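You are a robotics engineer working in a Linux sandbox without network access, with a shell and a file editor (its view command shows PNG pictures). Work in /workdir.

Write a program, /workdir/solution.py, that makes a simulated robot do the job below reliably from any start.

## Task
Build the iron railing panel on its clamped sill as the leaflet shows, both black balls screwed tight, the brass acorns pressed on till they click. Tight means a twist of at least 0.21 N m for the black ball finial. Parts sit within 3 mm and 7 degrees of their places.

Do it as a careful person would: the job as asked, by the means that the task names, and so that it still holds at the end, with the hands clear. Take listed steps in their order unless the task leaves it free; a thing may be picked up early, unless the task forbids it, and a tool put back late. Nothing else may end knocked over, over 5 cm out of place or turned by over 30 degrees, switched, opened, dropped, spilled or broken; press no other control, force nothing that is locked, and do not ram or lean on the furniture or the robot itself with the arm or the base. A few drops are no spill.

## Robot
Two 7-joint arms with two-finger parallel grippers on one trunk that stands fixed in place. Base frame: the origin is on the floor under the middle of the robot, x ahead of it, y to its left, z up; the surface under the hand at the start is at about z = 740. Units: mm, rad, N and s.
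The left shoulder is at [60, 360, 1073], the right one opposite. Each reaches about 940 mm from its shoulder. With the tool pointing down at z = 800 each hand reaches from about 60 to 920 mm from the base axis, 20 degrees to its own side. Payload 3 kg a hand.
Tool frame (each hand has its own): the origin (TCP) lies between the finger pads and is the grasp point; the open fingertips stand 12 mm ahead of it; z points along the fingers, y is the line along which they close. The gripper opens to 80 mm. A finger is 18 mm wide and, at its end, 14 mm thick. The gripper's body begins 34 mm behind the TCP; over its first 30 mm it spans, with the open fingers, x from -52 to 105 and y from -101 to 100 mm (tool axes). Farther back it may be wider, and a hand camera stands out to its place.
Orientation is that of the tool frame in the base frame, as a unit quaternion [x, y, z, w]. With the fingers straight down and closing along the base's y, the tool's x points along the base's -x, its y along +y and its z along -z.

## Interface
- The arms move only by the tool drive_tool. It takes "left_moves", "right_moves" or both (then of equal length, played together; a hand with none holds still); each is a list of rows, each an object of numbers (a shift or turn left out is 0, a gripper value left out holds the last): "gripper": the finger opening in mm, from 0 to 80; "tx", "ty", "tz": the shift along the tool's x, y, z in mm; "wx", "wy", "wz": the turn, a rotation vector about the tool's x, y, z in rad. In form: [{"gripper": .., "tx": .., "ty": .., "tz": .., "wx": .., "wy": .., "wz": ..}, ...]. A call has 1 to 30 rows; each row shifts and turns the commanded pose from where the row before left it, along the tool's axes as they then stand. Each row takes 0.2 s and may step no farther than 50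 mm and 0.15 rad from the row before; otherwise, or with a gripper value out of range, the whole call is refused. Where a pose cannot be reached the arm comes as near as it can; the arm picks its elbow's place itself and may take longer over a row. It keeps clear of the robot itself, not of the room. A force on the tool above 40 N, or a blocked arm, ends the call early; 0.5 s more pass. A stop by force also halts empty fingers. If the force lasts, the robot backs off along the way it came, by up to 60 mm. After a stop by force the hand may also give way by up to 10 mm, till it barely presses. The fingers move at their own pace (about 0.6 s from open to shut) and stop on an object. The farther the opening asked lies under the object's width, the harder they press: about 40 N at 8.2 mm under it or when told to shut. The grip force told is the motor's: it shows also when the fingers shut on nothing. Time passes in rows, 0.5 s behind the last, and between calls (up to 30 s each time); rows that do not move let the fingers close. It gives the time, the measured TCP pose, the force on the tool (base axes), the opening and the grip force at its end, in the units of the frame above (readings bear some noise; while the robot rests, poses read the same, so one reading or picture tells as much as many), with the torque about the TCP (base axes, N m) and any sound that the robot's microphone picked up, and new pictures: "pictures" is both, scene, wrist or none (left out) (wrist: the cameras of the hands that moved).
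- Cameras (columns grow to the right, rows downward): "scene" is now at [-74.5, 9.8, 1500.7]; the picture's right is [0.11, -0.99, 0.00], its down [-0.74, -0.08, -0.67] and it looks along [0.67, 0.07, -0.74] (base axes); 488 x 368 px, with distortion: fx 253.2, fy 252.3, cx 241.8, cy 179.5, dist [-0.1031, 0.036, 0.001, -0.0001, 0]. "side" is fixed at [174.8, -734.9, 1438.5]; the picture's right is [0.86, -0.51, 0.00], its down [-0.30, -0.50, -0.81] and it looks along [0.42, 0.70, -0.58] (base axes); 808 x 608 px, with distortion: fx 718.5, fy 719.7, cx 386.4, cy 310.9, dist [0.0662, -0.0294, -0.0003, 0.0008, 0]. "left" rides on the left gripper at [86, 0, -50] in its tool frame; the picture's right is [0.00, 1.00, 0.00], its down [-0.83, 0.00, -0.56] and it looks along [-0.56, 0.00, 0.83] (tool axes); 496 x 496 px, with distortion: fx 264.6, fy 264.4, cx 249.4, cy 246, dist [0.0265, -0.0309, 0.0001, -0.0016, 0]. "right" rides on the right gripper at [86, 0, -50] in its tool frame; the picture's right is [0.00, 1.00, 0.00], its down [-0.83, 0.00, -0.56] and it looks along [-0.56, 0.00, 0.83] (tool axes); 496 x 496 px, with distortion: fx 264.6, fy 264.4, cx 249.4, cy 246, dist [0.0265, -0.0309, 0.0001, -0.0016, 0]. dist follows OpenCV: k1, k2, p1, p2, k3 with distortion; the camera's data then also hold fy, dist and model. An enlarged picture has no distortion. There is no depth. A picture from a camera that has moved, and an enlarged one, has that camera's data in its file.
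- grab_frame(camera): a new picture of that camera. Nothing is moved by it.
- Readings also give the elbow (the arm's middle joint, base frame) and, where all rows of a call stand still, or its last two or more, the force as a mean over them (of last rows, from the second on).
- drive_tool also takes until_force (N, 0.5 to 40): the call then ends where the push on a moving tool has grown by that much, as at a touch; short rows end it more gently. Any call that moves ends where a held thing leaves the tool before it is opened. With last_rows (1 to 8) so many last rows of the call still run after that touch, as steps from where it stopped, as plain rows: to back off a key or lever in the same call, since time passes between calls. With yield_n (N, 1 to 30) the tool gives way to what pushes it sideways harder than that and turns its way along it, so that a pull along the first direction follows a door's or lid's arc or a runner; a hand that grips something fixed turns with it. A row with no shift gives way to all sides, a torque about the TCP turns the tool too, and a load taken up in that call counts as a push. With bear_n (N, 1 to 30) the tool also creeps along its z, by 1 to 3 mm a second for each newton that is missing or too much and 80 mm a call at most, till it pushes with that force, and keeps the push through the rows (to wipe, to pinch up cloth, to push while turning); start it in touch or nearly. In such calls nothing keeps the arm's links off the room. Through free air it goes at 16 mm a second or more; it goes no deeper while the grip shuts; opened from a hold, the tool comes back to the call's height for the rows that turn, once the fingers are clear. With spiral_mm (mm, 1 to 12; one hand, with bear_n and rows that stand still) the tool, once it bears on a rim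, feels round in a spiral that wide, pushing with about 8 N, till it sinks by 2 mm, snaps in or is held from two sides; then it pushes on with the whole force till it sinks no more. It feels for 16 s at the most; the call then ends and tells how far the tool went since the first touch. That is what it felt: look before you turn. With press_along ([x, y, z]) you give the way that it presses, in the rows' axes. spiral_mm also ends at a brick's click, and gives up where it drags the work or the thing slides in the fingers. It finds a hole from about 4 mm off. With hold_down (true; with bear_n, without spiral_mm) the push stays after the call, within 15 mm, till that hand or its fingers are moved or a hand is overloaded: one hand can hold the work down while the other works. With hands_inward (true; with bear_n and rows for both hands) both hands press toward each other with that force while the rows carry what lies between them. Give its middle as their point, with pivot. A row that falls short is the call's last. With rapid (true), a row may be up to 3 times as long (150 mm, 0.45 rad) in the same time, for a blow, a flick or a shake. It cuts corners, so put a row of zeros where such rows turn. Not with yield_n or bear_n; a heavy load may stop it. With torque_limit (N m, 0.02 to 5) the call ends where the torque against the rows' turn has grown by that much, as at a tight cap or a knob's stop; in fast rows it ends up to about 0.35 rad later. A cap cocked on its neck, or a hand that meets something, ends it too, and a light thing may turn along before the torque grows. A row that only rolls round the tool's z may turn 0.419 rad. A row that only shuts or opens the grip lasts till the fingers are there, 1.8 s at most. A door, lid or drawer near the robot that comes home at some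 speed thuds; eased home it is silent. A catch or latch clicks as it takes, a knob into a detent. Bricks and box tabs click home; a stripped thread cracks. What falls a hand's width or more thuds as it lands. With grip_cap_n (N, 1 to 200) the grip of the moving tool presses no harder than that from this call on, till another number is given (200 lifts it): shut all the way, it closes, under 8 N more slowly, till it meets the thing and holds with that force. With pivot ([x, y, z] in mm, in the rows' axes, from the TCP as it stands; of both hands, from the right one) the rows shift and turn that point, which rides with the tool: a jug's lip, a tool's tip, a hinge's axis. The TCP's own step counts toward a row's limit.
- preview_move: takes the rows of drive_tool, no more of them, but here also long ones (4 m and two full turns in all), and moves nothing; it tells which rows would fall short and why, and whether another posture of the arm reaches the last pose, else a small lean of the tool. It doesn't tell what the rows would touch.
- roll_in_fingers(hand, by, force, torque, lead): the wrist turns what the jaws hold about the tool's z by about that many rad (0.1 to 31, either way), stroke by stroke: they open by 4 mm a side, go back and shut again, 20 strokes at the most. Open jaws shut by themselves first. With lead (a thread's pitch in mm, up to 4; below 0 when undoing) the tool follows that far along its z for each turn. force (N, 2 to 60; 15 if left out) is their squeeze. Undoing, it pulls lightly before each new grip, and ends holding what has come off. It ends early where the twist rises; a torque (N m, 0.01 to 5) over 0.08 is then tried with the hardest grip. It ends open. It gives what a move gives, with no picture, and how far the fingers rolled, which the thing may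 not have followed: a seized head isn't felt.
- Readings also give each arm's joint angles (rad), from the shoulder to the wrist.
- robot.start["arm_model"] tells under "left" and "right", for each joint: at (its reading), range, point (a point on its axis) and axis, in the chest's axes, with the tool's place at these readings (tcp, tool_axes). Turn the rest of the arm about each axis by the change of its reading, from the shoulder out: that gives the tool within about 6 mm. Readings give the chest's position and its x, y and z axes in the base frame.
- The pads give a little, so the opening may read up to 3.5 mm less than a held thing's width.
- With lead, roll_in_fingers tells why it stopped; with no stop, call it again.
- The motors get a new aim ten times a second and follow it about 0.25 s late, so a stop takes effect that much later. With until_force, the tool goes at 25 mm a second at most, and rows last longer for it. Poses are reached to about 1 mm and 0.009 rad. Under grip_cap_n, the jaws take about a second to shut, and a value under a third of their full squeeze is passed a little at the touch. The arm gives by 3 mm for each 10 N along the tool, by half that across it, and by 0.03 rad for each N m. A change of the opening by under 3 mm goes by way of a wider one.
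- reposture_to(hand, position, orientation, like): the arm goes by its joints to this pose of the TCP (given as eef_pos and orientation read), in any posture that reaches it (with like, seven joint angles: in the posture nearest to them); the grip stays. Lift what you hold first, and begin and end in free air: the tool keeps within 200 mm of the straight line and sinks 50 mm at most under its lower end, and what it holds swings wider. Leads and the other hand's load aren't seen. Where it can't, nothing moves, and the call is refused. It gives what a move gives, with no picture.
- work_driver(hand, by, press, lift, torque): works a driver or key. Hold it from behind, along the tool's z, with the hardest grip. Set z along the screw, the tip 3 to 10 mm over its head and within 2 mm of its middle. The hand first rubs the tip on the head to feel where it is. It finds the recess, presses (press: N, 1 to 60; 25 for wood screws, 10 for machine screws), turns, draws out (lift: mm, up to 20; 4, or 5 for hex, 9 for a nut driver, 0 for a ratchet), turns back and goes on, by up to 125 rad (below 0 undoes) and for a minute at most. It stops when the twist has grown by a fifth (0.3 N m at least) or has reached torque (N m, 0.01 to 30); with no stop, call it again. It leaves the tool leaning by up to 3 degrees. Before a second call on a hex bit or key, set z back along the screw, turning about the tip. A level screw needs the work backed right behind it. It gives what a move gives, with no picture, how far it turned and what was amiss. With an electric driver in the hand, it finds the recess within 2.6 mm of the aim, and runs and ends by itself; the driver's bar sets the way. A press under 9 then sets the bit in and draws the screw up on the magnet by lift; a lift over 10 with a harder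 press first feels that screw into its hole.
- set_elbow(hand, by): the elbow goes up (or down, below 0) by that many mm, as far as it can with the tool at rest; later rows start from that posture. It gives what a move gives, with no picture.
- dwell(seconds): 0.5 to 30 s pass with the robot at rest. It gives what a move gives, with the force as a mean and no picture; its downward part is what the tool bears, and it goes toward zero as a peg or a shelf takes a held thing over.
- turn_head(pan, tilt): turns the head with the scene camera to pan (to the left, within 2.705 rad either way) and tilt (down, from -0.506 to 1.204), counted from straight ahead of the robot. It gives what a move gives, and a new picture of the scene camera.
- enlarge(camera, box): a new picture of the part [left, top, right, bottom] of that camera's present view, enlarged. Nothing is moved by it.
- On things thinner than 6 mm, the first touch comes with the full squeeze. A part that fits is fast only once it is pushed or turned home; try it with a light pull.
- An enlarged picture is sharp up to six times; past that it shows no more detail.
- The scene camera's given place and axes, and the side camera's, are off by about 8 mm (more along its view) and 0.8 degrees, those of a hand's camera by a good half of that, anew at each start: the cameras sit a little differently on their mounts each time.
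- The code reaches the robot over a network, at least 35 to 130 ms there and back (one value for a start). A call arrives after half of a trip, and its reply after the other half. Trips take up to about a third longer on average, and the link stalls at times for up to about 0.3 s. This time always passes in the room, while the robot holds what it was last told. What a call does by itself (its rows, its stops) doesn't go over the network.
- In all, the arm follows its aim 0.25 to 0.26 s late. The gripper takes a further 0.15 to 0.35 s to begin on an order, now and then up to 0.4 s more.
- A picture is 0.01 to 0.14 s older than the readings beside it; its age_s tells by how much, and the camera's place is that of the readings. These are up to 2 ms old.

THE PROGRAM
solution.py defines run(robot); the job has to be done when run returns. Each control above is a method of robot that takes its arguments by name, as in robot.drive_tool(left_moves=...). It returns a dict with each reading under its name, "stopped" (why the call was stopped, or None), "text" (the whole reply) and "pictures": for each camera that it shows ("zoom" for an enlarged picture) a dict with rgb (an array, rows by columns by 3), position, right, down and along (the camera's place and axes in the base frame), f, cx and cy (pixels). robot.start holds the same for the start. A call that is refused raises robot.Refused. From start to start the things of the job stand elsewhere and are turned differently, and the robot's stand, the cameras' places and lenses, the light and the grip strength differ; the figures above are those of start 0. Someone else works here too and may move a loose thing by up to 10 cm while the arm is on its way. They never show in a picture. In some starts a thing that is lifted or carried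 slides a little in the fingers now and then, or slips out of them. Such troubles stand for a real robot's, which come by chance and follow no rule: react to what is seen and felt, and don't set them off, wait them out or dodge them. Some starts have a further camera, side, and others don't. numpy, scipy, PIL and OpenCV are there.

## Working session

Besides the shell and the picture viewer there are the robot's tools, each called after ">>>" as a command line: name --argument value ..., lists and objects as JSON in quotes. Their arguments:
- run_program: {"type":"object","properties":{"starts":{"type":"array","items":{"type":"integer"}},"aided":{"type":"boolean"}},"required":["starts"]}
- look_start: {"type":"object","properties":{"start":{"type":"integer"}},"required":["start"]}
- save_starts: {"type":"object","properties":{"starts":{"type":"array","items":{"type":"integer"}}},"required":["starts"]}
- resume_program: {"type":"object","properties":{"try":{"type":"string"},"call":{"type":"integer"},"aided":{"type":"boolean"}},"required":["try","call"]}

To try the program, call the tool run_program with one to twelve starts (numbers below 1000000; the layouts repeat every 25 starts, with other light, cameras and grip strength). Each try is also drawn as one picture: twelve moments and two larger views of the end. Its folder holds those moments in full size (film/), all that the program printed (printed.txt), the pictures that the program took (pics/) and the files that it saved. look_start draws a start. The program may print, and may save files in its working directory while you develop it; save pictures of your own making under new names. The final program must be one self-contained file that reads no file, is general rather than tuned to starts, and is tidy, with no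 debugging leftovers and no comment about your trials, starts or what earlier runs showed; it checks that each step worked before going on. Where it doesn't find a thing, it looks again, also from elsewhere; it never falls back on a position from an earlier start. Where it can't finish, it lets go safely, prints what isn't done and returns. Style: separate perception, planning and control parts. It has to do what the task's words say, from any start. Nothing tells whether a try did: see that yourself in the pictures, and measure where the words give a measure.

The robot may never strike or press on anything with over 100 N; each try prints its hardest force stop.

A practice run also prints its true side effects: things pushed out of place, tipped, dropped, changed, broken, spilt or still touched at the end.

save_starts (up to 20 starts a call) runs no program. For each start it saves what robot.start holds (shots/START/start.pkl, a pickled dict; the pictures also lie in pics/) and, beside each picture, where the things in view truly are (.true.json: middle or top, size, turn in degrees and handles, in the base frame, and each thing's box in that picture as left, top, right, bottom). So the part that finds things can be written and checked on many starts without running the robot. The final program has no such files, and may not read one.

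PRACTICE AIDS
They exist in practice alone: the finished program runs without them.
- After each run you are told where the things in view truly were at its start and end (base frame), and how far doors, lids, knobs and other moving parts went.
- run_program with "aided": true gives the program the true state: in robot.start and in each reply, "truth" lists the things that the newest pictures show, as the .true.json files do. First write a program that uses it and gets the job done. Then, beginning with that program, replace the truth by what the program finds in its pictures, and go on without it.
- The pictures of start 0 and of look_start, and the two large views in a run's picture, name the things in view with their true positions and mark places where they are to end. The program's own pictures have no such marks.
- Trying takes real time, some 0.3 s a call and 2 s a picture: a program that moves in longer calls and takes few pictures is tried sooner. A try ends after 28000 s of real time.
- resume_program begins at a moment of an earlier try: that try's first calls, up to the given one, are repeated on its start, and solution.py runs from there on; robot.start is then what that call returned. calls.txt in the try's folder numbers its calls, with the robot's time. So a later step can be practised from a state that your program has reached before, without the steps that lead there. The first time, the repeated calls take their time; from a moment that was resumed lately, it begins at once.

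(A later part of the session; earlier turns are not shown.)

```bash
cd /workdir; cat src/36_bench.py
```

```text
# ======================================================================
# Perception: what lies where on the bench
# ======================================================================

LOOKALIKES = {"walnut": ("walnut", "cherry", "iron"), "cherry": ("walnut", "cherry", "iron", "brass")}


class Bench:
    """The bench, placed by the sill, with the things known on it."""

    def __init__(self, sill):
        self.sill = Thing(SILL, sill, "fixed")
        self.things = [self.sill]
        self.mistakes = []

    @property
    def frame(self):
        return self.sill.frame

    @property
    def level(self):
        return self.frame[2, 3]

    def point(self, x, y, z=0.0):
        return apply(self.frame, (x, y, z))

    def local(self, points):
        return apply(inverse(self.frame), points)

    def inside(self, points):
        """How far points lie within the table's edges."""
        x, y = np.moveaxis(self.local(points)[..., :2], -1, 0)
        return np.minimum(np.minimum(x - BENCH_TOP[0], BENCH_TOP[1] - x), np.minimum(y - BENCH_TOP[2], BENCH_TOP[3] - y))

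    def present(self, skip=()):
        return [t for t in self.things if t.state not in ("missing", "held") and t not in skip]

    def of(self, shape, state):
        return [t for t in self.things if t.shape is shape and t.state == state]

    def table_boxes(self):
        return Boxes.spanning([(*BENCH_TOP, -60, 0)]).placed(self.frame)

    def room_boxes(self):
        return Boxes.joined([Boxes.spanning(FENCES).placed(self.frame), Boxes.spanning([ROBOT_PLATE, HEAD_POLE])])

    def thing_boxes(self, skip=()):
        return Boxes.joined(t.boxes() for t in self.present(skip))

    def obstacles(self, skip=()):
        return Boxes.joined([self.table_boxes(), self.room_boxes(), self.thing_boxes(skip)])

    def ground(self, point, shape):
        """The point under this one that a thing of this shape would rest on."""
        tops = Boxes.joined(t.boxes() for t in self.things if t.shape in (RACK, BLOCK) and shape in KIT + UPRIGHTS)
        drop = ray_hits(np.r_[point[:2], self.level + 100], -EZ[None], tops)[0]
        return np.r_[point[:2], self.level + max(0.0, 100 - drop) + (6.0 if shape is RAIL else 0.0)]

    def sight(self, view, colour, point, reach, skip=(), on_table=False):
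        """The view with all masked that hides a thing at `point` or could be mistaken for it."""
        others = self.present(skip)
        alike = [t for t in others if t.shape.colour in LOOKALIKES.get(colour, (colour,))]
        solid, dark = view.robot
        front = view.distances(Boxes.joined(t.boxes() for t in others if t not in alike and t is not self.sill))
        far_side = np.linalg.norm(point - view.eye) + reach / 2
        grid = np.stack(np.meshgrid(np.linspace(0, view.width - 1, 40), np.linspace(0, view.height - 1, 40)), axis=-1)
        rays = view.rays(grid)
        sink = np.maximum(-rays[:, 2], 1e-3)

        def spread(values):
            return sample(values.reshape(40, 40).astype(np.float32), np.stack(np.meshgrid(
                np.linspace(0, 39, view.width), np.linspace(0, 39, view.height)), axis=-1))

        limit = np.maximum(view.eye[2] - point[2], 0) / sink if view.eye[2] > point[2] + 30 else np.full(len(rays), 1e4)
        blocked = (front < spread(np.minimum(limit, far_side))) | (view.distances(solid) < far_side)
        if colour == "iron":
            blocked |= view.distances(dark) < 1e5
        if on_table:
            blocked |= spread(self.inside(view.eye + rays * ((view.eye[2] - self.level) / sink)[:, None])) < 3
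        canvas = np.zeros(blocked.shape, np.uint8)
        for thing in alike:
            view.paint(canvas, thing.shape.pieces + thing.shape.rough, thing.frame)
        grow = 2 * int(np.clip(0.9 * view.scale(point), 1, 3)) + 1
        screens = Boxes.joined(t.boxes() for t in others if t.shape in (SILL, RACK, BLOCK, RAIL))
        return Sight(view, view.valid & ~blocked & (cv2.dilate(canvas, np.ones((grow, grow), np.uint8)) == 0), screens)

    def sights_of(self, thing, views):
        return [self.sight(view, thing.shape.colour, thing.middle, thing.shape.reach, [thing])
                for view in views if view.shows(thing.points).mean() > 0.1]

    def candidates(self, shape, views, centre, half, rests, headings=None):
        """For each way of resting the best (score, pose) of the shape within `half` mm of `centre`."""
        pixel = 2.5 if shape is RAIL else float(np.clip(shape.reach / 32, 1.0, 4.0))
        ground = self.ground(centre, shape)
        spot = ground + EZ * apply(rests[0], shape.middle)[2]
        near = [view for view in views if view.shows(spot, -0.5 * half * view.scale(spot)) and view.eye[2] > spot[2] + 60]
        tall = shape is LEAFLET
        flats = [self.sight(view.flattened(spot, half + shape.reach * (1.5 if tall else 1), pixel), shape.colour, spot,
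                            shape.reach, on_table=not tall) for view in near]
        flats = sorted(flats, key=lambda flat: -flat.open.sum() * (flat.view.eye[2] - spot[2]) ** 2
                       / np.linalg.norm(flat.view.eye - spot) ** 3)[:3]
        if sum((flat.evidence(shape.colour) > 0).sum() for flat in flats) * pixel ** 2 < 100:
            return []
        found = []
        for rest in rests:
            period = shape.period if abs(rest[2, 2]) > 0.99 else 2 * np.pi
            turns = np.arange(0, period + 1e-6, np.clip(3.5 * pixel / shape.reach, 0.03, 0.4))
            poses = [pose(ground, rotation(EZ * heading)) @ rest
                     for heading in (turns if headings is None else headings)]
            found.append(match_templates(shape, poses, flats, pixel, half))
        return sorted(found, key=lambda entry: -entry[0])

    def refine(self, thing, views, shift=4.0, turn=0.15, free=False):
        """A fit of the thing's pose; unless it is let `free`, one that stands stays upright and the rail keeps its roll."""
        if thing.shape is RAIL and not free:
            freedom = without_spin(freedom_of(shift, turn), RAIL, thing.frame)
        elif thing.frame[2, 2] > 0.99999 and not free:
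            rise = 0.5 if thing.shape in UPRIGHTS + FINIALS else 0.0
            freedom = freedom_of((shift, shift, rise), (0, 0, 0 if thing.shape in (BAR, POST, ACORN) else turn))
        elif thing.shape is ACORN:
            freedom = without_spin(freedom_of(shift, turn), ACORN, thing.frame)
        else:
            freedom = freedom_of(shift, turn)
        return fit_outline(thing.shape, thing.frame, self.sights_of(thing, views), freedom, shift)

    def find_fixture(self, shape, views, centre, half, swing):
        """The fit of a fixed thing within `half` mm of a point and `swing` rad of the sill's heading."""
        headings = heading_of(self.frame) + np.arange(-swing, swing + 0.01, 0.05)
        for _ in range(2):
            found = self.candidates(shape, views, centre, half, shape.rests, headings)
            if not found:
                return Fit(pose(centre), 0.0, 0.0)
            centre, half = found[0][1][:3, 3], half / 3
        return self.refine(Thing(shape, found[0][1]), views, shape.reach / 15 + 2, 0.02 + swing / 5)

    def polish(self, part, views):
        """The best fit from the part's pose and from other poses that look much like it."""
        shape, sights = part.shape, self.sights_of(part, views)
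        best = self.refine(part, views, free=shape is RAIL)
        if shape is RAIL:
            best = self.likeliest_roll(part, best.frame, sights)
        elif shape in UPRIGHTS and best.frame[2, 2] < 0.99:
            best = fit_either_way(shape, best.frame, sights, freedom_of(4.0, 0.15))
        elif shape is SCROLL and best.match < 0.9:
            for roll, rise in ((0, 6), (0, -4), (0.45, 3), (-0.45, 3), (0.9, 5), (-0.9, 5), (1.57, 6)):
                start = shifted(turned_about(part.frame, part.middle, roll * part.frame[:3, 2]), EZ * rise)
                fit = fit_outline(shape, start, sights, freedom_of(4.0, 0.15), 4.0)
                if fit.match > best.match + 0.01 and fit.seen > 0.6 * best.seen:
                    best = fit
        return Fit(self.rested(shape, best.frame), best.seen, best.match)

    def likeliest_roll(self, rail, frame, sights):
        """The fit of the rail near this pose: flat if it may be, else on edge or rolled against something."""
        along = frame[:3, 1]
        level = pose(frame[:3, 3], axes_from(np.cross(np.cross(along, EZ), along), along))
        best, lead = Fit(frame, 0.0, 0.0), 0.0
        for roll, rise in itertools.product((0, np.pi / 2, 0.45, -0.45, 0.9, -0.9), (0, 6, -6)):
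            start, steady = shifted(level @ turned(EY * roll), EZ * rise), roll in (0, np.pi / 2)
            freedom = without_spin(freedom_of(4.0, 0.05), RAIL, start) if steady else freedom_of(4.0, 0.15)
            fit = fit_outline(RAIL, start, sights, freedom, 4.0)
            merit = fit.match - (0.08 * (roll != 0) if steady or self.propped(rail, fit.frame) else 0.3)
            if merit > lead and fit.seen > 0.6 * best.seen:
                best, lead = fit, merit
            if lead > 0.9:
                break
        return best

    def propped(self, rail, frame):
        """Whether the rail leans on something in this pose; the battens count only if its edge is down on the table."""
        raised = apply(frame, RAIL.points)[:, 2].min() > self.level + 6
        return RAIL.boxes.placed(frame).gaps(self.thing_boxes([rail] + self.of(BATTENS, "fixed") * int(raised))).min() < 4

    def rested(self, shape, frame):
        """The pose laid flat where it nearly is so on the table or the battens, and never sunk into the table."""
        middle, heights = apply(frame, shape.middle), apply(frame, shape.points)[:, 2]
        axis = frame[:3, np.abs(frame[2, :3]).argmax()]
        flat = turned_about(frame, middle, np.cross(axis * np.sign(axis[2]), EZ))
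        for base in (self.level, self.level + BATTEN_HEIGHT):
            flat = shifted(flat, EZ * (base - apply(flat, shape.points)[:, 2].min()))
            if np.abs(apply(flat, shape.points)[:, 2] - heights).max() < 2.2:
                return flat
        return shifted(frame, EZ * max(0.0, self.level - heights.min()))

    def stains(self, colour, views, skip=()):
        """The spots of this colour on the table that no known thing explains, the largest first."""
        pixel = 3.0
        centre = self.point(np.mean(BENCH_TOP[:2]), 0, 12)
        flats = [self.sight(view.flattened(centre, (380, 630), pixel), colour, centre, 3000, skip, True) for view in views]
        share = sum(flat.evidence(colour) for flat in flats) / np.maximum(sum(flat.open.astype(int) for flat in flats), 1)
        solid = cv2.morphologyEx((share > 0.05).astype(np.uint8), cv2.MORPH_OPEN, np.ones((2, 2), np.uint8))
        heat = cv2.GaussianBlur(solid.astype(np.float32), (0, 0), 14 / pixel)
        spots = []
        while heat.max() > 0.1 and len(spots) < 30:
            row, column = np.unravel_index(heat.argmax(), heat.shape)
            spots.append(centre + pixel * np.array([column - heat.shape[1] // 2, heat.shape[0] // 2 - row, 0]))
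            cv2.circle(heat, (int(column), int(row)), int(45 / pixel), 0.0, -1)
        return spots

    def search(self, shape, views, spot, half, rests):
        """The best fit of the shape lying near the spot; the usual way of resting is favoured."""
        best, lead = Fit(np.eye(4), 0.0, 0.0), 0.0
        for score, frame in self.candidates(shape, views, spot, half, rests)[:3]:
            if score > 0.05:
                fit = self.refine(Thing(shape, frame), views, 5.0, 0.2, free=shape is RAIL)
                merit = fit.match + (0.12 if frame[2, 2] > 0.99999 else 0.0)
                if fit.seen > 0.12 and merit > lead and self.can_lie(shape, fit.frame):
                    best, lead = fit, merit
        return best

    def can_lie(self, shape, frame):
        """Whether the pose is neither sunk into the bench nor shared with another part."""
        core = Boxes.spanning([(0,) * 6]).placed(pose(apply(frame, shape.middle)))
        parts = Boxes.joined(thing.boxes() for thing in self.present() if thing.state != "fixed")
        return core.gaps(self.obstacles()).min() > -1 and shape.boxes.placed(frame).gaps(parts).min() > -7

    def perches(self, shape):
        """The poses in which such a part may stand off the table: in a socket, or on the panel."""
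        if shape is RAIL or shape in FINIALS:
            return [shifted(self.frame @ place, EZ * lift) for other, place in PANEL if other is shape
                    for lift in range(0, 25 if shape is RAIL else 13, 4)]
        return [thing.frame @ pose(socket, rotation(EZ * turn)) for thing in self.things
                for socket in SOCKETS.get(thing.shape.name, ()) for turn in np.arange(0, shape.period, np.pi / 2)]

    def vacant(self, shape, frame):
        """Whether no known part has its foot where this one would have it."""
        return all(apart(thing.frame, frame)[0] > 14 for thing in self.present()
                   if thing.state != "fixed" and (thing.shape is RAIL) == (shape is RAIL))

    def mistaken(self, shape, frame, within):
        """Whether such a part has been looked for in vain at this place."""
        middle = apply(frame, shape.middle)
        return any(other is shape and np.linalg.norm(place - middle) < within for other, place in self.mistakes)

    def locate_perched(self, part, views):
        """Looks for a missing part on the perches near the place where it was last."""
        shape, fits = part.shape, []
        for frame in self.perches(shape):
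            if apart(frame, part.frame)[0] < 200 and self.vacant(shape, frame) and not self.mistaken(shape, frame, 3.0):
                fits.append(self.refine(Thing(shape, frame), views, 2.0, 0.02))
                log('  perch', shape.name, self.local(frame[:3, 3]), '%.2f %.2f' % (fits[-1].seen, fits[-1].match))
        fits = [fit for fit in fits if fit.good(0.65, 0.15)]
        if fits:
            part.frame, part.state, part.views = max(fits, key=lambda fit: fit.match).frame, "loose", []

    def locate(self, views):
        """Looks for the missing parts in the views."""
        for part in self.things:
            if part.state == "missing":
                self.locate_perched(part, views)
        for shape, usual in ((RAIL, True), (BALL, True), (ACORN, True), (SCROLL, True), (POST, True), (BAR, True),
                             (SCROLL, False), (BALL, False), (ACORN, False), (POST, False), (BAR, False)):
            wanted, fits = self.of(shape, "missing"), []
            for spot in self.stains(shape.colour, views) if wanted else ():
                if any(np.linalg.norm(apply(fit.frame, shape.middle) - spot) < shape.reach for fit in fits):
                    continue
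                fit = self.search(shape, views, spot, max(25.0, 0.85 * shape.reach), shape.rests[:1 if usual else None])
                if fit.good(0.5) and not self.mistaken(shape, fit.frame, 8.0):
                    fits.append(fit)
                if sum(fit.match > 0.8 for fit in fits) >= len(wanted):
                    break
            for fit in sorted(fits, key=lambda fit: -fit.match):
                log('  found?', shape.name, self.local(apply(fit.frame, shape.middle)), '%.2f %.2f' % (fit.seen, fit.match))
                if wanted and self.can_lie(shape, fit.frame):
                    part = wanted.pop()
                    part.frame, part.state, part.views = fit.frame, "loose", []
                    part.frame = self.polish(part, views).frame
```

```bash
cd /workdir; cat src/80_job.py src/70_setup.py
```

```text
# ======================================================================
# The job: the leaflet's steps
# ======================================================================

@dataclass(eq=False)
class Seat:
    """A part's place in the panel, and the part once it is there."""
    shape: Shape
    frame: np.ndarray
    part: Thing = None

    def berths(self):
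        turns = np.arange(0, 2 * np.pi - 1e-3, self.shape.period or np.pi / 8)
        frames = [self.frame @ turned(EZ * turn) for turn in turns]
        if self.shape is RAIL:
            frames += [frame @ turned(EY * np.pi) for frame in frames]
        return [Berth("seat", frame, seat=self) for frame in frames]


class Job:
    """Builds the panel step by step."""

    def __init__(self, robot):
        self.rig = Rig(robot)
        self.arms = self.rig.arms
        self.mover = Mover(self.rig)
        self.eyes = Eyes(self.rig, self.mover)
        self.lookout = Lookout(self.mover, self.eyes)
        self.bench = self.transfers = self.hands = None
        self.seats = []
        self.setbacks = self.fumbles = 0

    def set_up(self, bench):
        self.bench = bench
        self.transfers = Transfers(self.mover.planner, bench)
        self.hands = Hands(self.mover, self.lookout, self.transfers)
        self.seats = [Seat(shape, bench.frame @ place) for shape, place in PANEL]

    def begin(self):
        self.set_up(Setup(self.mover, self.eyes, self.lookout).run())

    def open_berths(self, shape):
        return [berth for seat in self.seats if seat.shape is shape and seat.part is None for berth in seat.berths()]

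    def onward(self, part, frame=None):
        """The transfer that can take the part to its seat once the steps before its own are done, or None."""
        first = min(k for k, seat in enumerate(self.seats) if seat.shape is part.shape)
        due = [seat for seat in self.seats[:first] if seat.part is None]
        gone = [thing for thing in self.bench.things if thing.state == "loose" and any(seat.shape is thing.shape for seat in due)]
        return self.transfers.find(part, self.open_berths(part.shape), frame,
                                   ahead=[Thing(seat.shape, seat.frame) for seat in due], skip=gone)

    def resting_berths(self, part, spots, rest):
        """Places to lay the part at these spots; one that is to be stood up had best lie with its top toward the robot."""
        shape = part.shape
        flips = [np.eye(4)] + ([turned(EZ * np.pi)] if shape is SCROLL else [turned(EY * np.pi)] if shape is RAIL else [])
        if shape in UPRIGHTS + FINIALS:
            flips = [turned(EZ * turn) for turn in np.arange(0, 6.2, shape.period or np.pi / 4)]
        return [Berth("table", spot.frame @ rest @ flip, spot.cost + (shape is not SCROLL) * (spot.frame @ rest)[0, 2])
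                for spot in spots for flip in flips]

    def stand_berths(self, part):
        """Places to stand the part up: in a socket of the block or the rack, or on the block if it has no tenon."""
        if part.shape is RAIL:
            return []
        kind, turns = ("table", 8) if part.shape in FINIALS else ("socket", 4)
        places = [(stand, stand.frame @ pose(spot)) for stand in self.bench.things if stand.shape in (BLOCK, RACK)
                  for spot in (SOCKETS[stand.shape.name] if kind == "socket" else BLOCK_TOPS * (stand.shape is BLOCK))]
        return [Berth(kind, place @ turned(EZ * 2 * np.pi * k / turns), 1.0) for stand, place in places for k in range(turns)
                if part.shape.boxes.placed(place).gaps(self.bench.thing_boxes([part, stand])).min() > 8]

    def way_round(self, part):
        """A transfer to a place from which the part can go to its seat, or else to an easier place."""
        usual, *others = part.shape.rests
        places, fallback, found = self.transfers.table_berths(part), None, []
        for spots in places if part.shape not in UPRIGHTS else ():
            berths = self.resting_berths(part, spots, usual)
            for _ in range(3):
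                transfer = self.transfers.find(part, berths)
                if transfer is None:
                    break
                onward = self.onward(part, transfer.berth.frame)
                if onward is not None:
                    found.append((transfer.cost + onward.cost, transfer))
                    break
                fallback = fallback or transfer
                berths = turned_from(berths, transfer.berth.frame)
        if found:
            return min(found, key=lambda each: each[0])[1]
        transfer = self.transfers.find(part, self.stand_berths(part)) or fallback
        for rest, spots in itertools.product([usual] * (part.shape in UPRIGHTS) + others, places):
            transfer = transfer or self.transfers.find(part, turned_from(self.resting_berths(part, spots, rest), part.frame))
        return transfer

    def move_aside(self, part):
        """Carries the part to a better place, or else drags it; tells whether a hand got to it."""
        transfer = self.way_round(part)
        drag = self.transfers.drag(part) if transfer is None or transfer.grasp.cost >= SKEW_COST else None
        if drag is not None:
            self.hands.drag(part, *drag)
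        elif transfer is not None:
            self.carry_out(part, transfer)
        return drag is not None or transfer is not None

    def fit(self, part):
        """Brings the part straight to its seat; tells whether there was a way."""
        berth = self.berth_under(part)
        transfer = self.onward(part) if berth is None else None
        if berth is not None:
            self.take_up(part, berth)
        elif transfer is not None:
            self.carry_out(part, transfer)
        return berth is not None or transfer is not None

    def carry_out(self, part, transfer):
        log('transfer', part.shape.name, self.bench.local(part.middle), '->', transfer.berth.kind, self.bench.local(transfer.berth.frame[:3, 3]), transfer.side, 'width', transfer.grasp.width, 'cost %.2f' % transfer.cost, 'leans %.2f %.2f' % (lean_of(part.frame @ transfer.grasp.hold), lean_of(transfer.berth.frame @ transfer.grasp.hold)))
        self.hands.take(part, transfer)
        arm = self.arms[transfer.side]
        if transfer.berth.kind == "table":
            if not self.hands.set_down(arm, [transfer.berth]):
                self.put_away(arm)
        elif transfer.berth.kind == "socket":
            self.hands.insert(arm, self.stand_berths(part))
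        else:
            work = {"rail": self.hands.lay_rail, "ball": self.hands.screw_on, "acorn": self.hands.press_on}
            berth = work.get(part.shape.name, self.hands.insert)(arm, self.open_berths(part.shape))
            self.finish(part, berth, arm.side)

    def finish(self, part, berth, side=None):
        """Tightens a ball, and checks that the part sits as it should."""
        if part.shape is BALL:
            post = min(self.bench.of(POST, "fitted"), key=lambda post: np.linalg.norm(post.middle - part.middle))
            self.hands.tighten(part, post)
            if self.setbacks < 4 and abs(self.lookout.turn_of(post) or 0.0) > 0.085:
                raise Trouble("the post has turned in its hole")
            side = None
        if not self.lookout.seated(part, side):
            raise Trouble(f"the {part.shape.name} does not sit in its place")
        berth.seat.part, part.state = part, "fitted"

    def berth_under(self, part):
        """The open berth that the part already sits in, or that a finial stands on, or None."""
        for berth in self.open_berths(part.shape):
            frame = part.frame
            if part.shape in FINIALS:
                frame = shifted(frame, -EZ * np.clip(frame[2, 3] - berth.frame[2, 3], 0, PIN_SHOWING - 3))
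            if in_place(part.shape, frame, berth.frame) and (part.shape in FINIALS or apart(frame, berth.frame)[1] < 0.1):
                return berth
        return None

    def take_up(self, part, berth):
        """Goes on with a part that is found on its berth."""
        part.frame, part.views = berth.frame, []
        if part.shape is BALL:
            self.hands.screw_afresh(part)
        elif part.shape is ACORN:
            self.hands.press_home(part)
        self.finish(part, berth)

    def measured(self, part):
        if not part.views and not self.lookout.inspect(part):
            self.lookout.survey(part.middle)
            return False
        return True

    def advance(self, shape):
        """Brings one part of this shape one move nearer to its seat."""
        parts = self.bench.of(shape, "loose")
        if not parts:
            if self.setbacks > 1:
                self.lookout.relent()
            self.lookout.survey()
            raise Trouble(f"a {shape.name} was not found")
        for move in (self.fit, self.move_aside):
            for part in sorted(parts, key=self.distance_to_panel):
                if not self.measured(part) or move(part):
                    return
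        for part in parts:
            part.views = []
        raise Trouble(f"no {shape.name} can be taken hold of")

    def distance_to_panel(self, part):
        return part.boxes().gaps(Boxes.spanning([(-8, 8, -140, 140, 0, 100)]).placed(self.bench.frame), 600.0).min()

    def hemmed_in(self, part):
        """Whether the panel, as it grows, would keep the hands from the part."""
        return self.distance_to_panel(part) < 60 if part.shape is SCROLL else self.onward(part) is None

    def make_room(self, shapes):
        """Moves one of the parts that would be hemmed in; tells whether there may be more to do."""
        for part in [part for shape in shapes for part in self.bench.of(shape, "loose")]:
            if self.hemmed_in(part):
                if not self.measured(part):
                    return True
                if self.hemmed_in(part) and self.berth_under(part) is None and self.move_aside(part):
                    self.measured(part)
                    return True
        return False

    def put_away(self, arm):
        """Lays down whatever the hand still holds, and looks for the part if it has dropped."""
        part = arm.part
        part.frame = arm.tool @ inverse(arm.grasp.hold)
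        self.fumbles += 1
        if arm.gap < 4:
            arm.part, part.state = None, "missing"
            arm.note_load()
            self.mover.back_off(arm.side)
            self.lookout.survey(part.middle)
            return
        if part.shape in UPRIGHTS and arm.gap < PIN_WIDTH + 2 < arm.grasp.width and part.frame[2, 2] > 0.7:
            arm.grasp = Grasp(pose((0, 0, SHOULDER + 13), arm.grasp.hold[:3, :3]), PIN_WIDTH)
            arm.note_load()
        self.mover.back_off(arm.side)
        sockets = self.stand_berths(part)
        if part.shape in UPRIGHTS and self.fumbles < 3 and self.transfers.landing(arm.side, part, arm.grasp, sockets):
            self.hands.insert(arm, sockets)
            return
        spots = self.transfers.table_berths(part, 12)
        hanging = [part.shape.lying(tool_down(0) @ arm.grasp.hold[:3, :3].T, raised) for raised in (0, 4, 8)]
        places = [self.resting_berths(part, each, rest) for rest in part.shape.rests for each in spots]
        places += [[Berth("table", spot.frame @ rest) for spot in each] for rest in hanging for each in spots]
        if not any(self.hands.set_down(arm, berths) for berths in places):
            raise Trouble(f"there is no place to lay the {part.shape.name} down")

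    def attempt(self, step, *arguments):
        """Takes a step with both hands empty and in free air; whatever goes wrong in it is told and counted."""
        try:
            for arm in self.arms.values():
                if arm.part is not None:
                    self.put_away(arm)
                    return True
                self.mover.back_off(arm.side)
            self.fumbles = 0
            return step(*arguments)
        except Exception as trouble:
            log('TROUBLE', trouble, _n[0], '' if isinstance(trouble, Trouble) else traceback.format_exc())
            print(f"Setback: {trouble}.")
            self.setbacks += 1
            return True
        finally:
            checkpoint(self)

    def persist(self, step, *arguments, tries=3):
        """Attempts a step till it tells of nothing more to do."""
        for _ in range(tries):
            if not self.attempt(step, *arguments):
                return

    def take_step(self, shape):
        """Fits all parts of this shape; tells whether that worked."""
        blocked = {"scroll": (SCROLL, RAIL, BALL, ACORN), "bar": (RAIL, BALL, ACORN)}.get(shape.name, ())
        self.setbacks = 0
        for _ in range(12):
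            if not self.open_berths(shape) or self.setbacks > 5 or not self.attempt(self.make_room, blocked):
                break
        self.setbacks = 0
        for _ in range(40):
            if self.open_berths(shape) and self.setbacks <= 10:
                self.attempt(self.advance, shape)
        return not self.open_berths(shape)

    def review(self):
        """Looks the panel over, and opens the seats whose parts are no longer in place."""
        doubted = self.lookout.doubted([seat.part for seat in self.seats if seat.part is not None])
        for seat in self.seats:
            if seat.part in doubted and not self.lookout.seated(seat.part):
                seat.part.state, seat.part = "loose", None

    def build(self):
        """Takes the leaflet's steps in their order, with a review before the rail closes the panel and at the end."""
        self.persist(self.begin)
        order = [shape for shape, _, _ in STEPS]
        for shapes in (order[:3], order) if self.seats else ():
            for _ in range(3):
                if not all(self.take_step(shape) for shape in shapes):
                    return
                self.persist(self.review)
                if not any(self.open_berths(shape) for shape in shapes):
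                    break
            else:
                return

    def withdraw(self):
        for side in SIDES:
            self.mover.park(side)

    def leave(self):
        """Lays down what is still held, takes the hands clear and tells how far the job got."""
        self.persist(self.withdraw, tries=6)
        if not self.seats:
            print("Not done: the bench could not be measured, so nothing was built.")
        elif all(seat.part is not None for seat in self.seats):
            print("The panel is built.")
        else:
            names = [seat.shape.name for seat in self.seats if seat.part is None]
            print("Not done: " + ", ".join(f"{names.count(name)} x {name}" for name in dict.fromkeys(names)) + " not fitted.")


def run(robot):
    job = Job(robot)
    job.build()
    job.leave()
# ======================================================================
# The job: finding the bench and the parts
# ======================================================================

SILL_STATIONS = ((0, 0.1, 340), (-0.6, 0.75, 160), (0, 0.7, 210), (0.8, 0.3, 150), (1.3, 0.55, 250), (1.9, 0.7, 170), (2.3, 0.3, 220))


class Setup:
    """Finds the bench, sets the hand cameras true on the sill's holes, and takes the overview."""

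    def __init__(self, mover, eyes, lookout):
        self.mover, self.eyes, self.lookout, self.arms = mover, eyes, lookout, mover.arms

    def clear_view(self):
        for side, arm in self.arms.items():
            rise = 1070 - arm.tool[2, 3]
            if rise > 0:
                arm.check(arm.glide(shifted(arm.aim, EZ * rise)))
        for side in SIDES:
            self.mover.park(side)

    def find_bench(self):
        centre = np.array([550.0, 0.0, self.eyes.level])
        for pan, tilt in ((None, None), (0.0, 0.85), (0.35, 0.85), (-0.35, 0.85)):
            view = self.eyes.scene(pan, tilt)
            score, sill = find_sill(view, centre, (480, 600), np.arange(-1.56, 1.57, 0.06), 4.0)
            if score > 0.45:
                score, sill = find_sill(view, sill[:3, 3], 260, heading_of(sill) + np.arange(-0.08, 0.09, 0.01), 2.0)
                bench = Bench(sill)
                for shape, spot in ((LEAFLET, (290, 0)), (RACK, (0, 350))):
                    fit = bench.find_fixture(shape, [view], bench.point(*spot), 180, 0.6)
                    log(shape.name, bench.local(fit.frame[:3, 3]), '%.2f %.2f %.2f' % (heading_of(fit.frame), fit.seen, fit.match))
                    if fit.good(0.4, 0.3):
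                        bench.things.append(Thing(shape, fit.frame, "fixed"))
                if len(bench.things) == 3:
                    return bench
        raise Trouble("the sill, the leaflet and the rack were not all found")

    def guard_unseen(self, bench):
        """Keeps the arms over what may lie on the table, and off the roughly known tall things."""
        rack, leaflet = bench.of(RACK, "fixed")[0], bench.of(LEAFLET, "fixed")[0]
        self.mover.unseen = Boxes.joined([Boxes.spanning([(*BENCH_TOP, 0, 70)]).placed(bench.frame),
                                          Boxes.spanning([(-70, 70, -80, 80, 0, 190, 10)]).placed(rack.frame),
                                          leaflet.boxes().grown(25)])

    def shoot_sill(self, side, sill, stations):
        """Views of the sill from those stations (heading, lean, distance) that the hand can get to or near."""
        views, centre = [], apply(sill, (0, 0, SILL_HEIGHT))
        outward = 1 if side == "right" else -1
        for heading, lean, distance in stations:
            options = [(abs(turn) + 2 * abs(tip) + farther / 60,
                        [self.eyes.viewpoint(centre, distance + farther, outward * (heading + turn), lean + tip)], None)
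                       for turn in (0, -0.3, -0.6) for tip in (0, -0.2, 0.2) for farther in (0, 40, 80)]
            views += self.lookout.look(centre, 175 if distance < 300 else 250, options, self.mover.surroundings(), [side])
        return views

    def study_sill(self, side, bench):
        """A hand's views of the sill from all round, and the sill's rough pose as they show it."""
        views = self.shoot_sill(side, bench.frame, SILL_STATIONS[:1])
        if not views:
            raise Trouble(f"the {side} hand cannot look at the sill")
        score, sill = find_sill(views[0], bench.frame[:3, 3], (110, 290),
                                heading_of(bench.frame) + np.arange(-0.06, 0.061, 0.01), 1.2)
        log('sill', side, score, sill[:3, 3], heading_of(sill))
        if score < 0.45:
            raise Trouble(f"the {side} camera does not show the sill")
        return views + self.shoot_sill(side, sill, SILL_STATIONS[1:]), sill

    def set_true(self, shots, sill):
        """Corrects the cameras of these hands by their views of the sill; returns the sill's pose."""
        for side, views in shots.items():
            self.eyes.aim_anew(side, views)
        result = calibrate(list(shots.values()), sill)
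        log('calibration', [len(v) for v in shots.values()], result and ([(m[:3, 3], turn_vector(m[:3, :3]) * 1000) for m in result[0]], result[1][:3, 3], heading_of(result[1]) * 1000, result[2]))
        if result is None or result[2] > 0.4:
            raise Trouble("the hand cameras could not be set true on the sill's holes")
        for side, correction in zip(shots, result[0]):
            self.eyes.mounts[side] = self.eyes.mounts[side] @ correction
        return result[1]

    @staticmethod
    def refit_fixtures(bench, views):
        """Places the things that the head found anew by the hands' views."""
        for thing in bench.things[1:]:
            fit = bench.refine(thing, views, 25.0)
            if not fit.good(0.5, 0.02):
                thing.state = "missing"
                fit = max(fit, bench.find_fixture(thing.shape, views, thing.frame[:3, 3], 90, 0.6), key=lambda each: each.match)
                thing.state = "fixed"
            log(thing.shape.name, bench.local(fit.frame[:3, 3]), '%.3f %.2f %.2f' % (heading_of(fit.frame), fit.seen, fit.match))
            if fit.good(0.3, 0.02):
                thing.frame = fit.frame

    def add_fixture(self, bench, shape, x, y, views):
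        """Looks for a low fixed thing round a spot of the bench, from further places if the views do not show it."""
        for aside in (0, -100, 100):
            if aside:
                views = views + self.lookout.overview(bench.point(x, y + aside))
            fit = bench.find_fixture(shape, views, bench.point(x, y), 50, 0.0)
            log(shape.name, bench.local(fit.frame[:3, 3]), '%.3f %.2f %.2f' % (heading_of(fit.frame), fit.seen, fit.match))
            if fit.good(0.5):
                bench.things.append(Thing(shape, fit.frame, "fixed"))
                return

    def add_parts(self, bench, views):
        rack = bench.of(RACK, "fixed")[0].frame
        uprights = [Thing(shape, rack @ pose(socket)) for shape, socket in RACK_SOCKETS]
        bench.things += uprights + [Thing(shape, np.eye(4), "missing") for shape in KIT]
        for part in uprights:
            part.frame = bench.refine(part, views, 3.0, 0.02).frame
        self.lookout.take_stock(views)

    def run(self):
        self.clear_view()
        bench = self.mover.bench = self.find_bench()
        self.guard_unseen(bench)
        rough, shots, overviews = bench.frame, {}, {}
        for side in ("right", "left"):
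            shots[side], sill = self.study_sill(side, bench)
            bench.sill.frame = self.set_true({side: shots[side]}, sill)
            spots = sorted((spot for spot in OVERVIEW_SPOTS if (spot[1] > 0) == (side == "left")), key=lambda spot: abs(spot[1]))
            overviews[side] = [view for spot in spots for view in self.lookout.overview(bench.point(*spot), [side])]
            self.mover.park(side)
        bench.sill.frame = self.set_true(shots, bench.frame)
        self.eyes.level = bench.level
        for side in SIDES:
            self.eyes.aim_anew(side, overviews[side])
        for thing in bench.things[1:]:
            thing.frame = shifted(thing.frame, bench.frame[:3, 3] - rough[:3, 3])
        views = overviews["right"] + overviews["left"]
        self.refit_fixtures(bench, views)
        self.add_fixture(bench, BLOCK, 20, -335, views)
        self.add_parts(bench, views)
        self.add_fixture(bench, BATTENS, -140, 0, views)
        self.mover.unseen = Boxes.spanning([])
        return bench
```

```bash
cd /workdir; cat src/75_hands.py
```

```text
# ======================================================================
# The job: taking, putting down and fitting a part
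# ======================================================================

STUD_SHOWING, PIN_SHOWING = 11.0, 13.0
SNUG, TIGHT, LOOSENING = 0.15, 0.3, 0.7
SHORTEST_RUN, EASING, LAST_TURN = 18.0, 0.9, 1.7


class Hands:
    """The hands' work on one part at a time."""

    def __init__(self, mover, lookout, transfers):
        self.mover, self.lookout, self.transfers = mover, lookout, transfers
        self.arms, self.bench = mover.arms, mover.bench

    def take(self, part, transfer):
        """Grips the part and lifts it into free air."""
        arm, grasp = self.arms[transfer.side], transfer.grasp
        self.mover.go(arm.side, transfer.taking)
        if not self.lookout.still_there(part, arm.side):
            part.views = []
            raise Trouble(f"the {part.shape.name} is no longer where it was")
        part.views = []
        tool = part.frame @ grasp.hold
        height = transfer.taking.tools[0][2, 3] - tool[2, 3]
        arm.set_fingers(min(80.0, grasp.width + 2 * transfer.play))
        near = grasp.run_up(tool)
        arm.check(arm.glide(shifted(near, EZ * (height + tool[2, 3] - near[2, 3]))))
        short = arm.lower(near, 5.0, beyond=0.0, step=5.0)
        if grasp.hooked and short < 2.5:
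            short = arm.lower(tool, 3.0, beyond=0.0, step=2.0)
        if short < 2.5:
            arm.set_fingers(0)
        log('grip', part.shape.name, arm.side, 'short %.1f gap %.1f of %.1f' % (short, arm.gap, grasp.width), arm.force, 'lean %.2f' % lean_of(tool))
        if short >= 2.5 or not -4.0 < arm.gap - grasp.width < (2.5 if grasp.square else 5.0) and (grasp.square or arm.gap < 6):
            arm.set_fingers(min(80.0, grasp.width + 2 * transfer.play))
            arm.rise_clear(transfer.taking)
            part.failed.append(grasp.hold)
            raise Trouble(f"the fingers did not close on the {part.shape.name} as they should")
        arm.part, arm.held_gap, part.state = part, arm.gap, "held"
        arm.grasp = Grasp(self.centred(inverse(part.frame) @ arm.tool, grasp.hold), grasp.width,
                          square=grasp.square, hooked=grasp.hooked)
        arm.note_load()
        part.failed.append(grasp.hold)
        arm.check(arm.rise(height))
        part.failed.pop()

    def drag(self, part, side, plan):
        """Draws a part that the fingers cannot get round toward open table, under their tips."""
        arm, shift = self.arms[side], plan.tools[2][:3, 3] - plan.tools[1][:3, 3]
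        self.mover.go(side, plan)
        part.views = []
        part.trail.append(part.middle)
        arm.set_fingers(0)
        if abs(arm.lower(plan.tools[1], 3.0, beyond=6.0, step=3.0)) < 5.0:
            touch = arm.tool
            log('drag', part.shape.name, self.bench.local(part.middle), shift, arm.force, 'lean %.2f' % lean_of(touch))
            arm.glide(shifted(arm.aim, shift), 3.0, bear_n=9.0, until_force=22.0, press_along=(-touch[2, :3]).tolist())
            arm.aim = arm.tool
            log('  dragged', arm.force, arm.tool[:3, 3] - touch[:3, 3])
            part.frame = self.bench.rested(part.shape, shifted(part.frame, arm.tool[:3, 3] - touch[:3, 3]))
        arm.rise_clear(plan)

    @staticmethod
    def centred(hold, planned):
        """The hold once the pads have drawn the part into the middle between them and turned it flat."""
        offset = inverse(planned) @ hold
        return nudged(planned, np.r_[offset[:3, 3] * (1, 0, 1), turn_vector(offset[:3, :3]) * (0, 1, 0)])

    def work_space(self, arm, plan):
        """The boxes that the arm needs on its way down."""
        low = arm.limb.chain.solve(plan.tools[-1], arm.limb.joints)[0][0]
        return self.mover.planner.body(arm.side, np.linspace(arm.limb.joints, low, 3), with_load=False)

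    def line_up(self, arm, berths):
        """Brings the held part over a berth and measures it there; returns the plan and the berth."""
        for _ in range(3):
            landing = self.transfers.landing(arm.side, arm.part, arm.grasp, berths)
            if landing is None:
                break
            plan, berth = landing
            self.mover.go(arm.side, plan)
            before = arm.grasp.hold
            if not self.lookout.measure_held(arm, self.work_space(arm, plan)):
                raise Trouble(f"the {arm.part.shape.name} could not be made out in the fingers")
            arm.note_load()
            distance, angle = apart(before, arm.grasp.hold)
            if distance < 2.5 and angle < 0.06:
                goal = berth.frame @ arm.grasp.hold
                arm.check(arm.glide(shifted(goal, EZ * (plan.tools[0][2, 3] - plan.tools[1][2, 3]))))
                return landing
        raise Trouble(f"the {arm.part.shape.name} cannot be put in as it is held")

    def let_go(self, arm, plan, frame):
        """Opens the fingers round the part, which is to stay in this pose, and rises into free air."""
        arm.set_fingers(min(80.0, arm.grasp.width + 2 * plan.tag))
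        self.hand_over(arm, frame)
        arm.rise_clear(plan)

    @staticmethod
    def hand_over(arm, frame):
        """Notes that the part rests in this pose and no longer on the hand."""
        arm.part.frame, arm.part.state, arm.part.views = frame, "loose", []
        arm.part = None
        arm.note_load()

    def set_down(self, arm, berths):
        """Lays the held part on the table; tells whether the hand gets to one of the berths."""
        landing = self.transfers.landing(arm.side, arm.part, arm.grasp, berths)
        if landing is None or not self.mover.try_go(arm.side, landing[0]):
            return False
        plan, berth = landing
        short = arm.lower(plan.tools[1], 3.0, beyond=4.0, step=3.0)
        log('set down', arm.part.shape.name, self.bench.local(berth.frame[:3, 3]), 'short %.1f' % short)
        self.let_go(arm, plan, berth.frame)
        return True

    def insert(self, arm, berths):
        """Puts the held part's tenon into a hole; returns the berth."""
        for _ in range(3):
            plan, berth = self.line_up(arm, berths)
            goal = berth.frame @ arm.grasp.hold
            short = arm.lower(goal, 8.0, step=3.0)
            log('insert', arm.part.shape.name, self.bench.local(berth.frame[:3, 3]), 'short %.1f' % short, arm.force, 'lean %.2f' % lean_of(goal))
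            if short <= 2.5:
                self.let_go(arm, plan, berth.frame)
                return berth
            arm.rise_clear(plan)
        raise Trouble(f"the {arm.part.shape.name} did not go into its hole")

    def lay_rail(self, arm, berths):
        """Lowers the rail over the pins and studs onto the shoulders; returns the berth."""
        for _ in range(3):
            plan, berth = self.line_up(arm, berths)
            goal = berth.frame @ arm.grasp.hold
            log('rail before', arm.force, arm.torque)
            short = arm.lower(goal, 4.0, step=2.0)
            log('rail short %.1f' % short, arm.force, arm.torque, arm.tool[:3, 3] - goal[:3, 3])
            if short <= 2.5:
                self.let_go(arm, plan, berth.frame)
                return berth
            arm.rise_clear(plan)
        raise Trouble("the rail did not go over the pins")

    def reach_round(self, part, turn=0.0):
        """Brings an open hand down round a finial on the panel, with room to turn it; returns the arm and its plan."""
        grip = self.transfers.top_grip(part, turn)
        if grip is None:
            raise Trouble(f"no hand gets to the {part.shape.name} on the panel")
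        arm, plan = self.arms[grip[0]], grip[1]
        self.mover.park(OTHER[arm.side])
        arm.set_fingers(FINIAL_WIDTH + 2 * PLAYS[-1])
        self.mover.go(arm.side, plan)
        if arm.lower(plan.tools[1], 5.0, beyond=0.0, step=5.0) > 2.5:
            arm.rise_clear(plan)
            raise Trouble(f"the fingers did not pass the {part.shape.name}")
        return arm, plan

    def screw_on(self, arm, berths):
        """Sets the ball on its stud and runs it down to just short of snug; returns the berth."""
        ball = arm.part
        for _ in range(3):
            plan, berth = self.line_up(arm, berths)
            self.mover.park(OTHER[arm.side])
            goal = berth.frame @ arm.grasp.hold
            short = arm.lower(goal, 4.0, step=2.0)
            log('ball short %.1f' % short, arm.force, arm.torque, arm.tool[:3, 3] - goal[:3, 3])
            if short < STUD_SHOWING - 1.0:
                self.hand_over(arm, berth.frame)
                turn = self.run_down(arm, goal)
                if turn < SHORTEST_RUN:
                    arm.roll(-turn - np.pi, LOOSENING)
                    self.run_down(arm, goal)
                self.ease(arm, ball, plan)
                return berth
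            arm.rise_clear(plan)
        raise Trouble("the ball did not go onto its stud")

    def screw_afresh(self, ball):
        """Brings a ball that is anywhere on its stud to just short of snug."""
        arm, plan = self.reach_round(ball)
        self.run_down(arm, plan.tools[1])
        self.ease(arm, ball, plan)

    def ease(self, arm, ball, plan):
        """Turns the ball back off the rail and leaves it."""
        arm.roll(-EASING, LOOSENING)
        self.leave_ball(arm, ball, plan)

    @staticmethod
    def leave_ball(arm, ball, plan):
        """Notes that the ball's flats stand as the open fingers do, and rises."""
        ball.frame = pose(ball.frame[:3, 3], rotation(EZ * heading_of(arm.tool)))
        arm.rise_clear(plan)

    @staticmethod
    def run_down(arm, goal):
        """Rolls the ball down its thread till it is snug; returns the angle."""
        total = 0.0
        for _ in range(6):
            turn, stopped = arm.roll(31.0, SNUG)
            total += turn
            log('  rolled', arm.tool[:3, 3] - goal[:3, 3], stopped, turn, turn_vector(goal[:3, :3].T @ arm.tool[:3, :3]))
            if stopped:
                return total
            spin = turn_vector(goal[:3, :3].T @ arm.tool[:3, :3])[2]
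            arm.check(arm.glide(goal @ turned(EZ * spin), 2.0))
            opening = arm.gap
            arm.set_fingers(0)
            there = abs(arm.gap - FINIAL_WIDTH) < 4
            arm.set_fingers(opening)
            if not there:
                raise Trouble("the ball is no longer on its stud")
        raise Trouble("the ball does not run down its thread")

    def square_up(self, post):
        """Pinches the post's flat faces, which turns it square in its hole; tells whether a hand got to it."""
        grip = self.transfers.side_grip(post)
        if grip is None:
            return False
        arm, plan = self.arms[grip[0]], grip[1]
        opening = POST_WIDTH + 2 * PLAYS[-1]
        arm.set_fingers(opening)
        if not self.mover.try_go(arm.side, plan):
            return False
        reached = arm.glide(plan.tools[1], 5.0, until_force=6.0) is None
        if reached:
            arm.set_fingers(0)
            log('  squared', arm.side, arm.gap, arm.force, arm.torque, 'lean %.2f' % lean_of(arm.tool))
            arm.set_fingers(opening)
        arm.check(arm.glide(plan.tools[0], 12.0))
        return reached

    def tighten(self, ball, post):
        """Screws a ball that is just short of snug tight, with its post square in the hole.

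        The post goes round with the ball as far as its tenon lets it, and is clamped once the
        ball is snug. So it is squared first, and pressed down on the sill through the last turn."""
        turn = self.lookout.turn_of(post)
        turn = -TENON_PLAY if turn is None else turn
        if abs(turn) > 0.03 and self.square_up(post):
            ball.frame = ball.frame @ turned(-EZ * turn)
        arm, plan = self.reach_round(ball, LAST_TURN)
        opening = arm.gap
        arm.set_fingers(0)
        tight = abs(arm.gap - FINIAL_WIDTH) < 4 and self.twist_tight(arm)
        arm.set_fingers(opening)
        self.leave_ball(arm, ball, plan)
        if not tight:
            raise Trouble("the ball did not come tight")

    @staticmethod
    def twist_tight(arm):
        """Turns the gripped ball snug under a push, then on by small steps; tells whether the wrist feels it tight."""
        grip = arm.aim
        idle = np.mean([arm.twist(0.0) for _ in range(3)])
        arm.rise(-4.0, 2.0)
        log('  pushing', arm.force, arm.gap, idle)
        arm.glide(arm.aim @ turned(EZ * (LAST_TURN - 0.4)), turn=0.045, torque_limit=SNUG)
        log('  snug', arm.force, arm.torque, apart(grip, arm.tool))
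        arm.rise(grip[2, 3] - arm.aim[2, 3], 2.0)
        twists = [0.0]
        while np.mean(twists[-3:]) < TIGHT and len(twists) < 30:
            twists.append(arm.twist(0.02) - idle)
        log('  twists', arm.force, np.array(twists))
        return np.mean(twists[-3:]) >= TIGHT

    def press_on(self, arm, berths):
        """Presses the acorn onto its pin till it clicks; returns the berth."""
        for _ in range(3):
            plan, berth = self.line_up(arm, berths)
            goal = berth.frame @ arm.grasp.hold
            arm.rig.sounds.clear()
            short = arm.lower(goal, 6.0, step=2.0)
            log('acorn short %.1f' % short, arm.force, arm.torque, arm.tool[:3, 3] - goal[:3, 3], arm.rig.sounds)
            if short < PIN_SHOWING - 4 and self.clicks(arm, goal):
                self.let_go(arm, plan, berth.frame)
                return berth
            arm.rise_clear(plan)
        raise Trouble("the acorn did not click onto its pin")

    def press_home(self, acorn):
        """Presses down an acorn that stands on its pin."""
        arm, plan = self.reach_round(acorn)
        opening = arm.gap
        arm.rig.sounds.clear()
        arm.set_fingers(0)
        home = abs(arm.gap - FINIAL_WIDTH) < 4 and self.clicks(arm, plan.tools[1])
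        arm.set_fingers(opening)
        arm.rise_clear(plan)
        if not home:
            raise Trouble("the acorn did not click onto its pin")

    def clicks(self, arm, goal):
        """Presses the acorn in the fingers down; tells whether it was heard to click, or else holds."""
        short = arm.lower(goal, 20.0, beyond=10.0, step=1.0)
        log('  pressed short %.1f' % short, arm.force, arm.rig.sounds)
        return any("snap" in sound or "click" in sound for sound in arm.rig.sounds) or self.holds_fast(arm, goal)

    @staticmethod
    def holds_fast(arm, goal):
        """Whether the held part stays in its seat under a light pull."""
        arm.glide(goal, 2.0)
        fast = arm.glide(shifted(goal, EZ * 6), 1.0, until_force=4.0) is not None
        if fast:
            arm.lower(goal, 10.0, step=1.0)
        return fast
```

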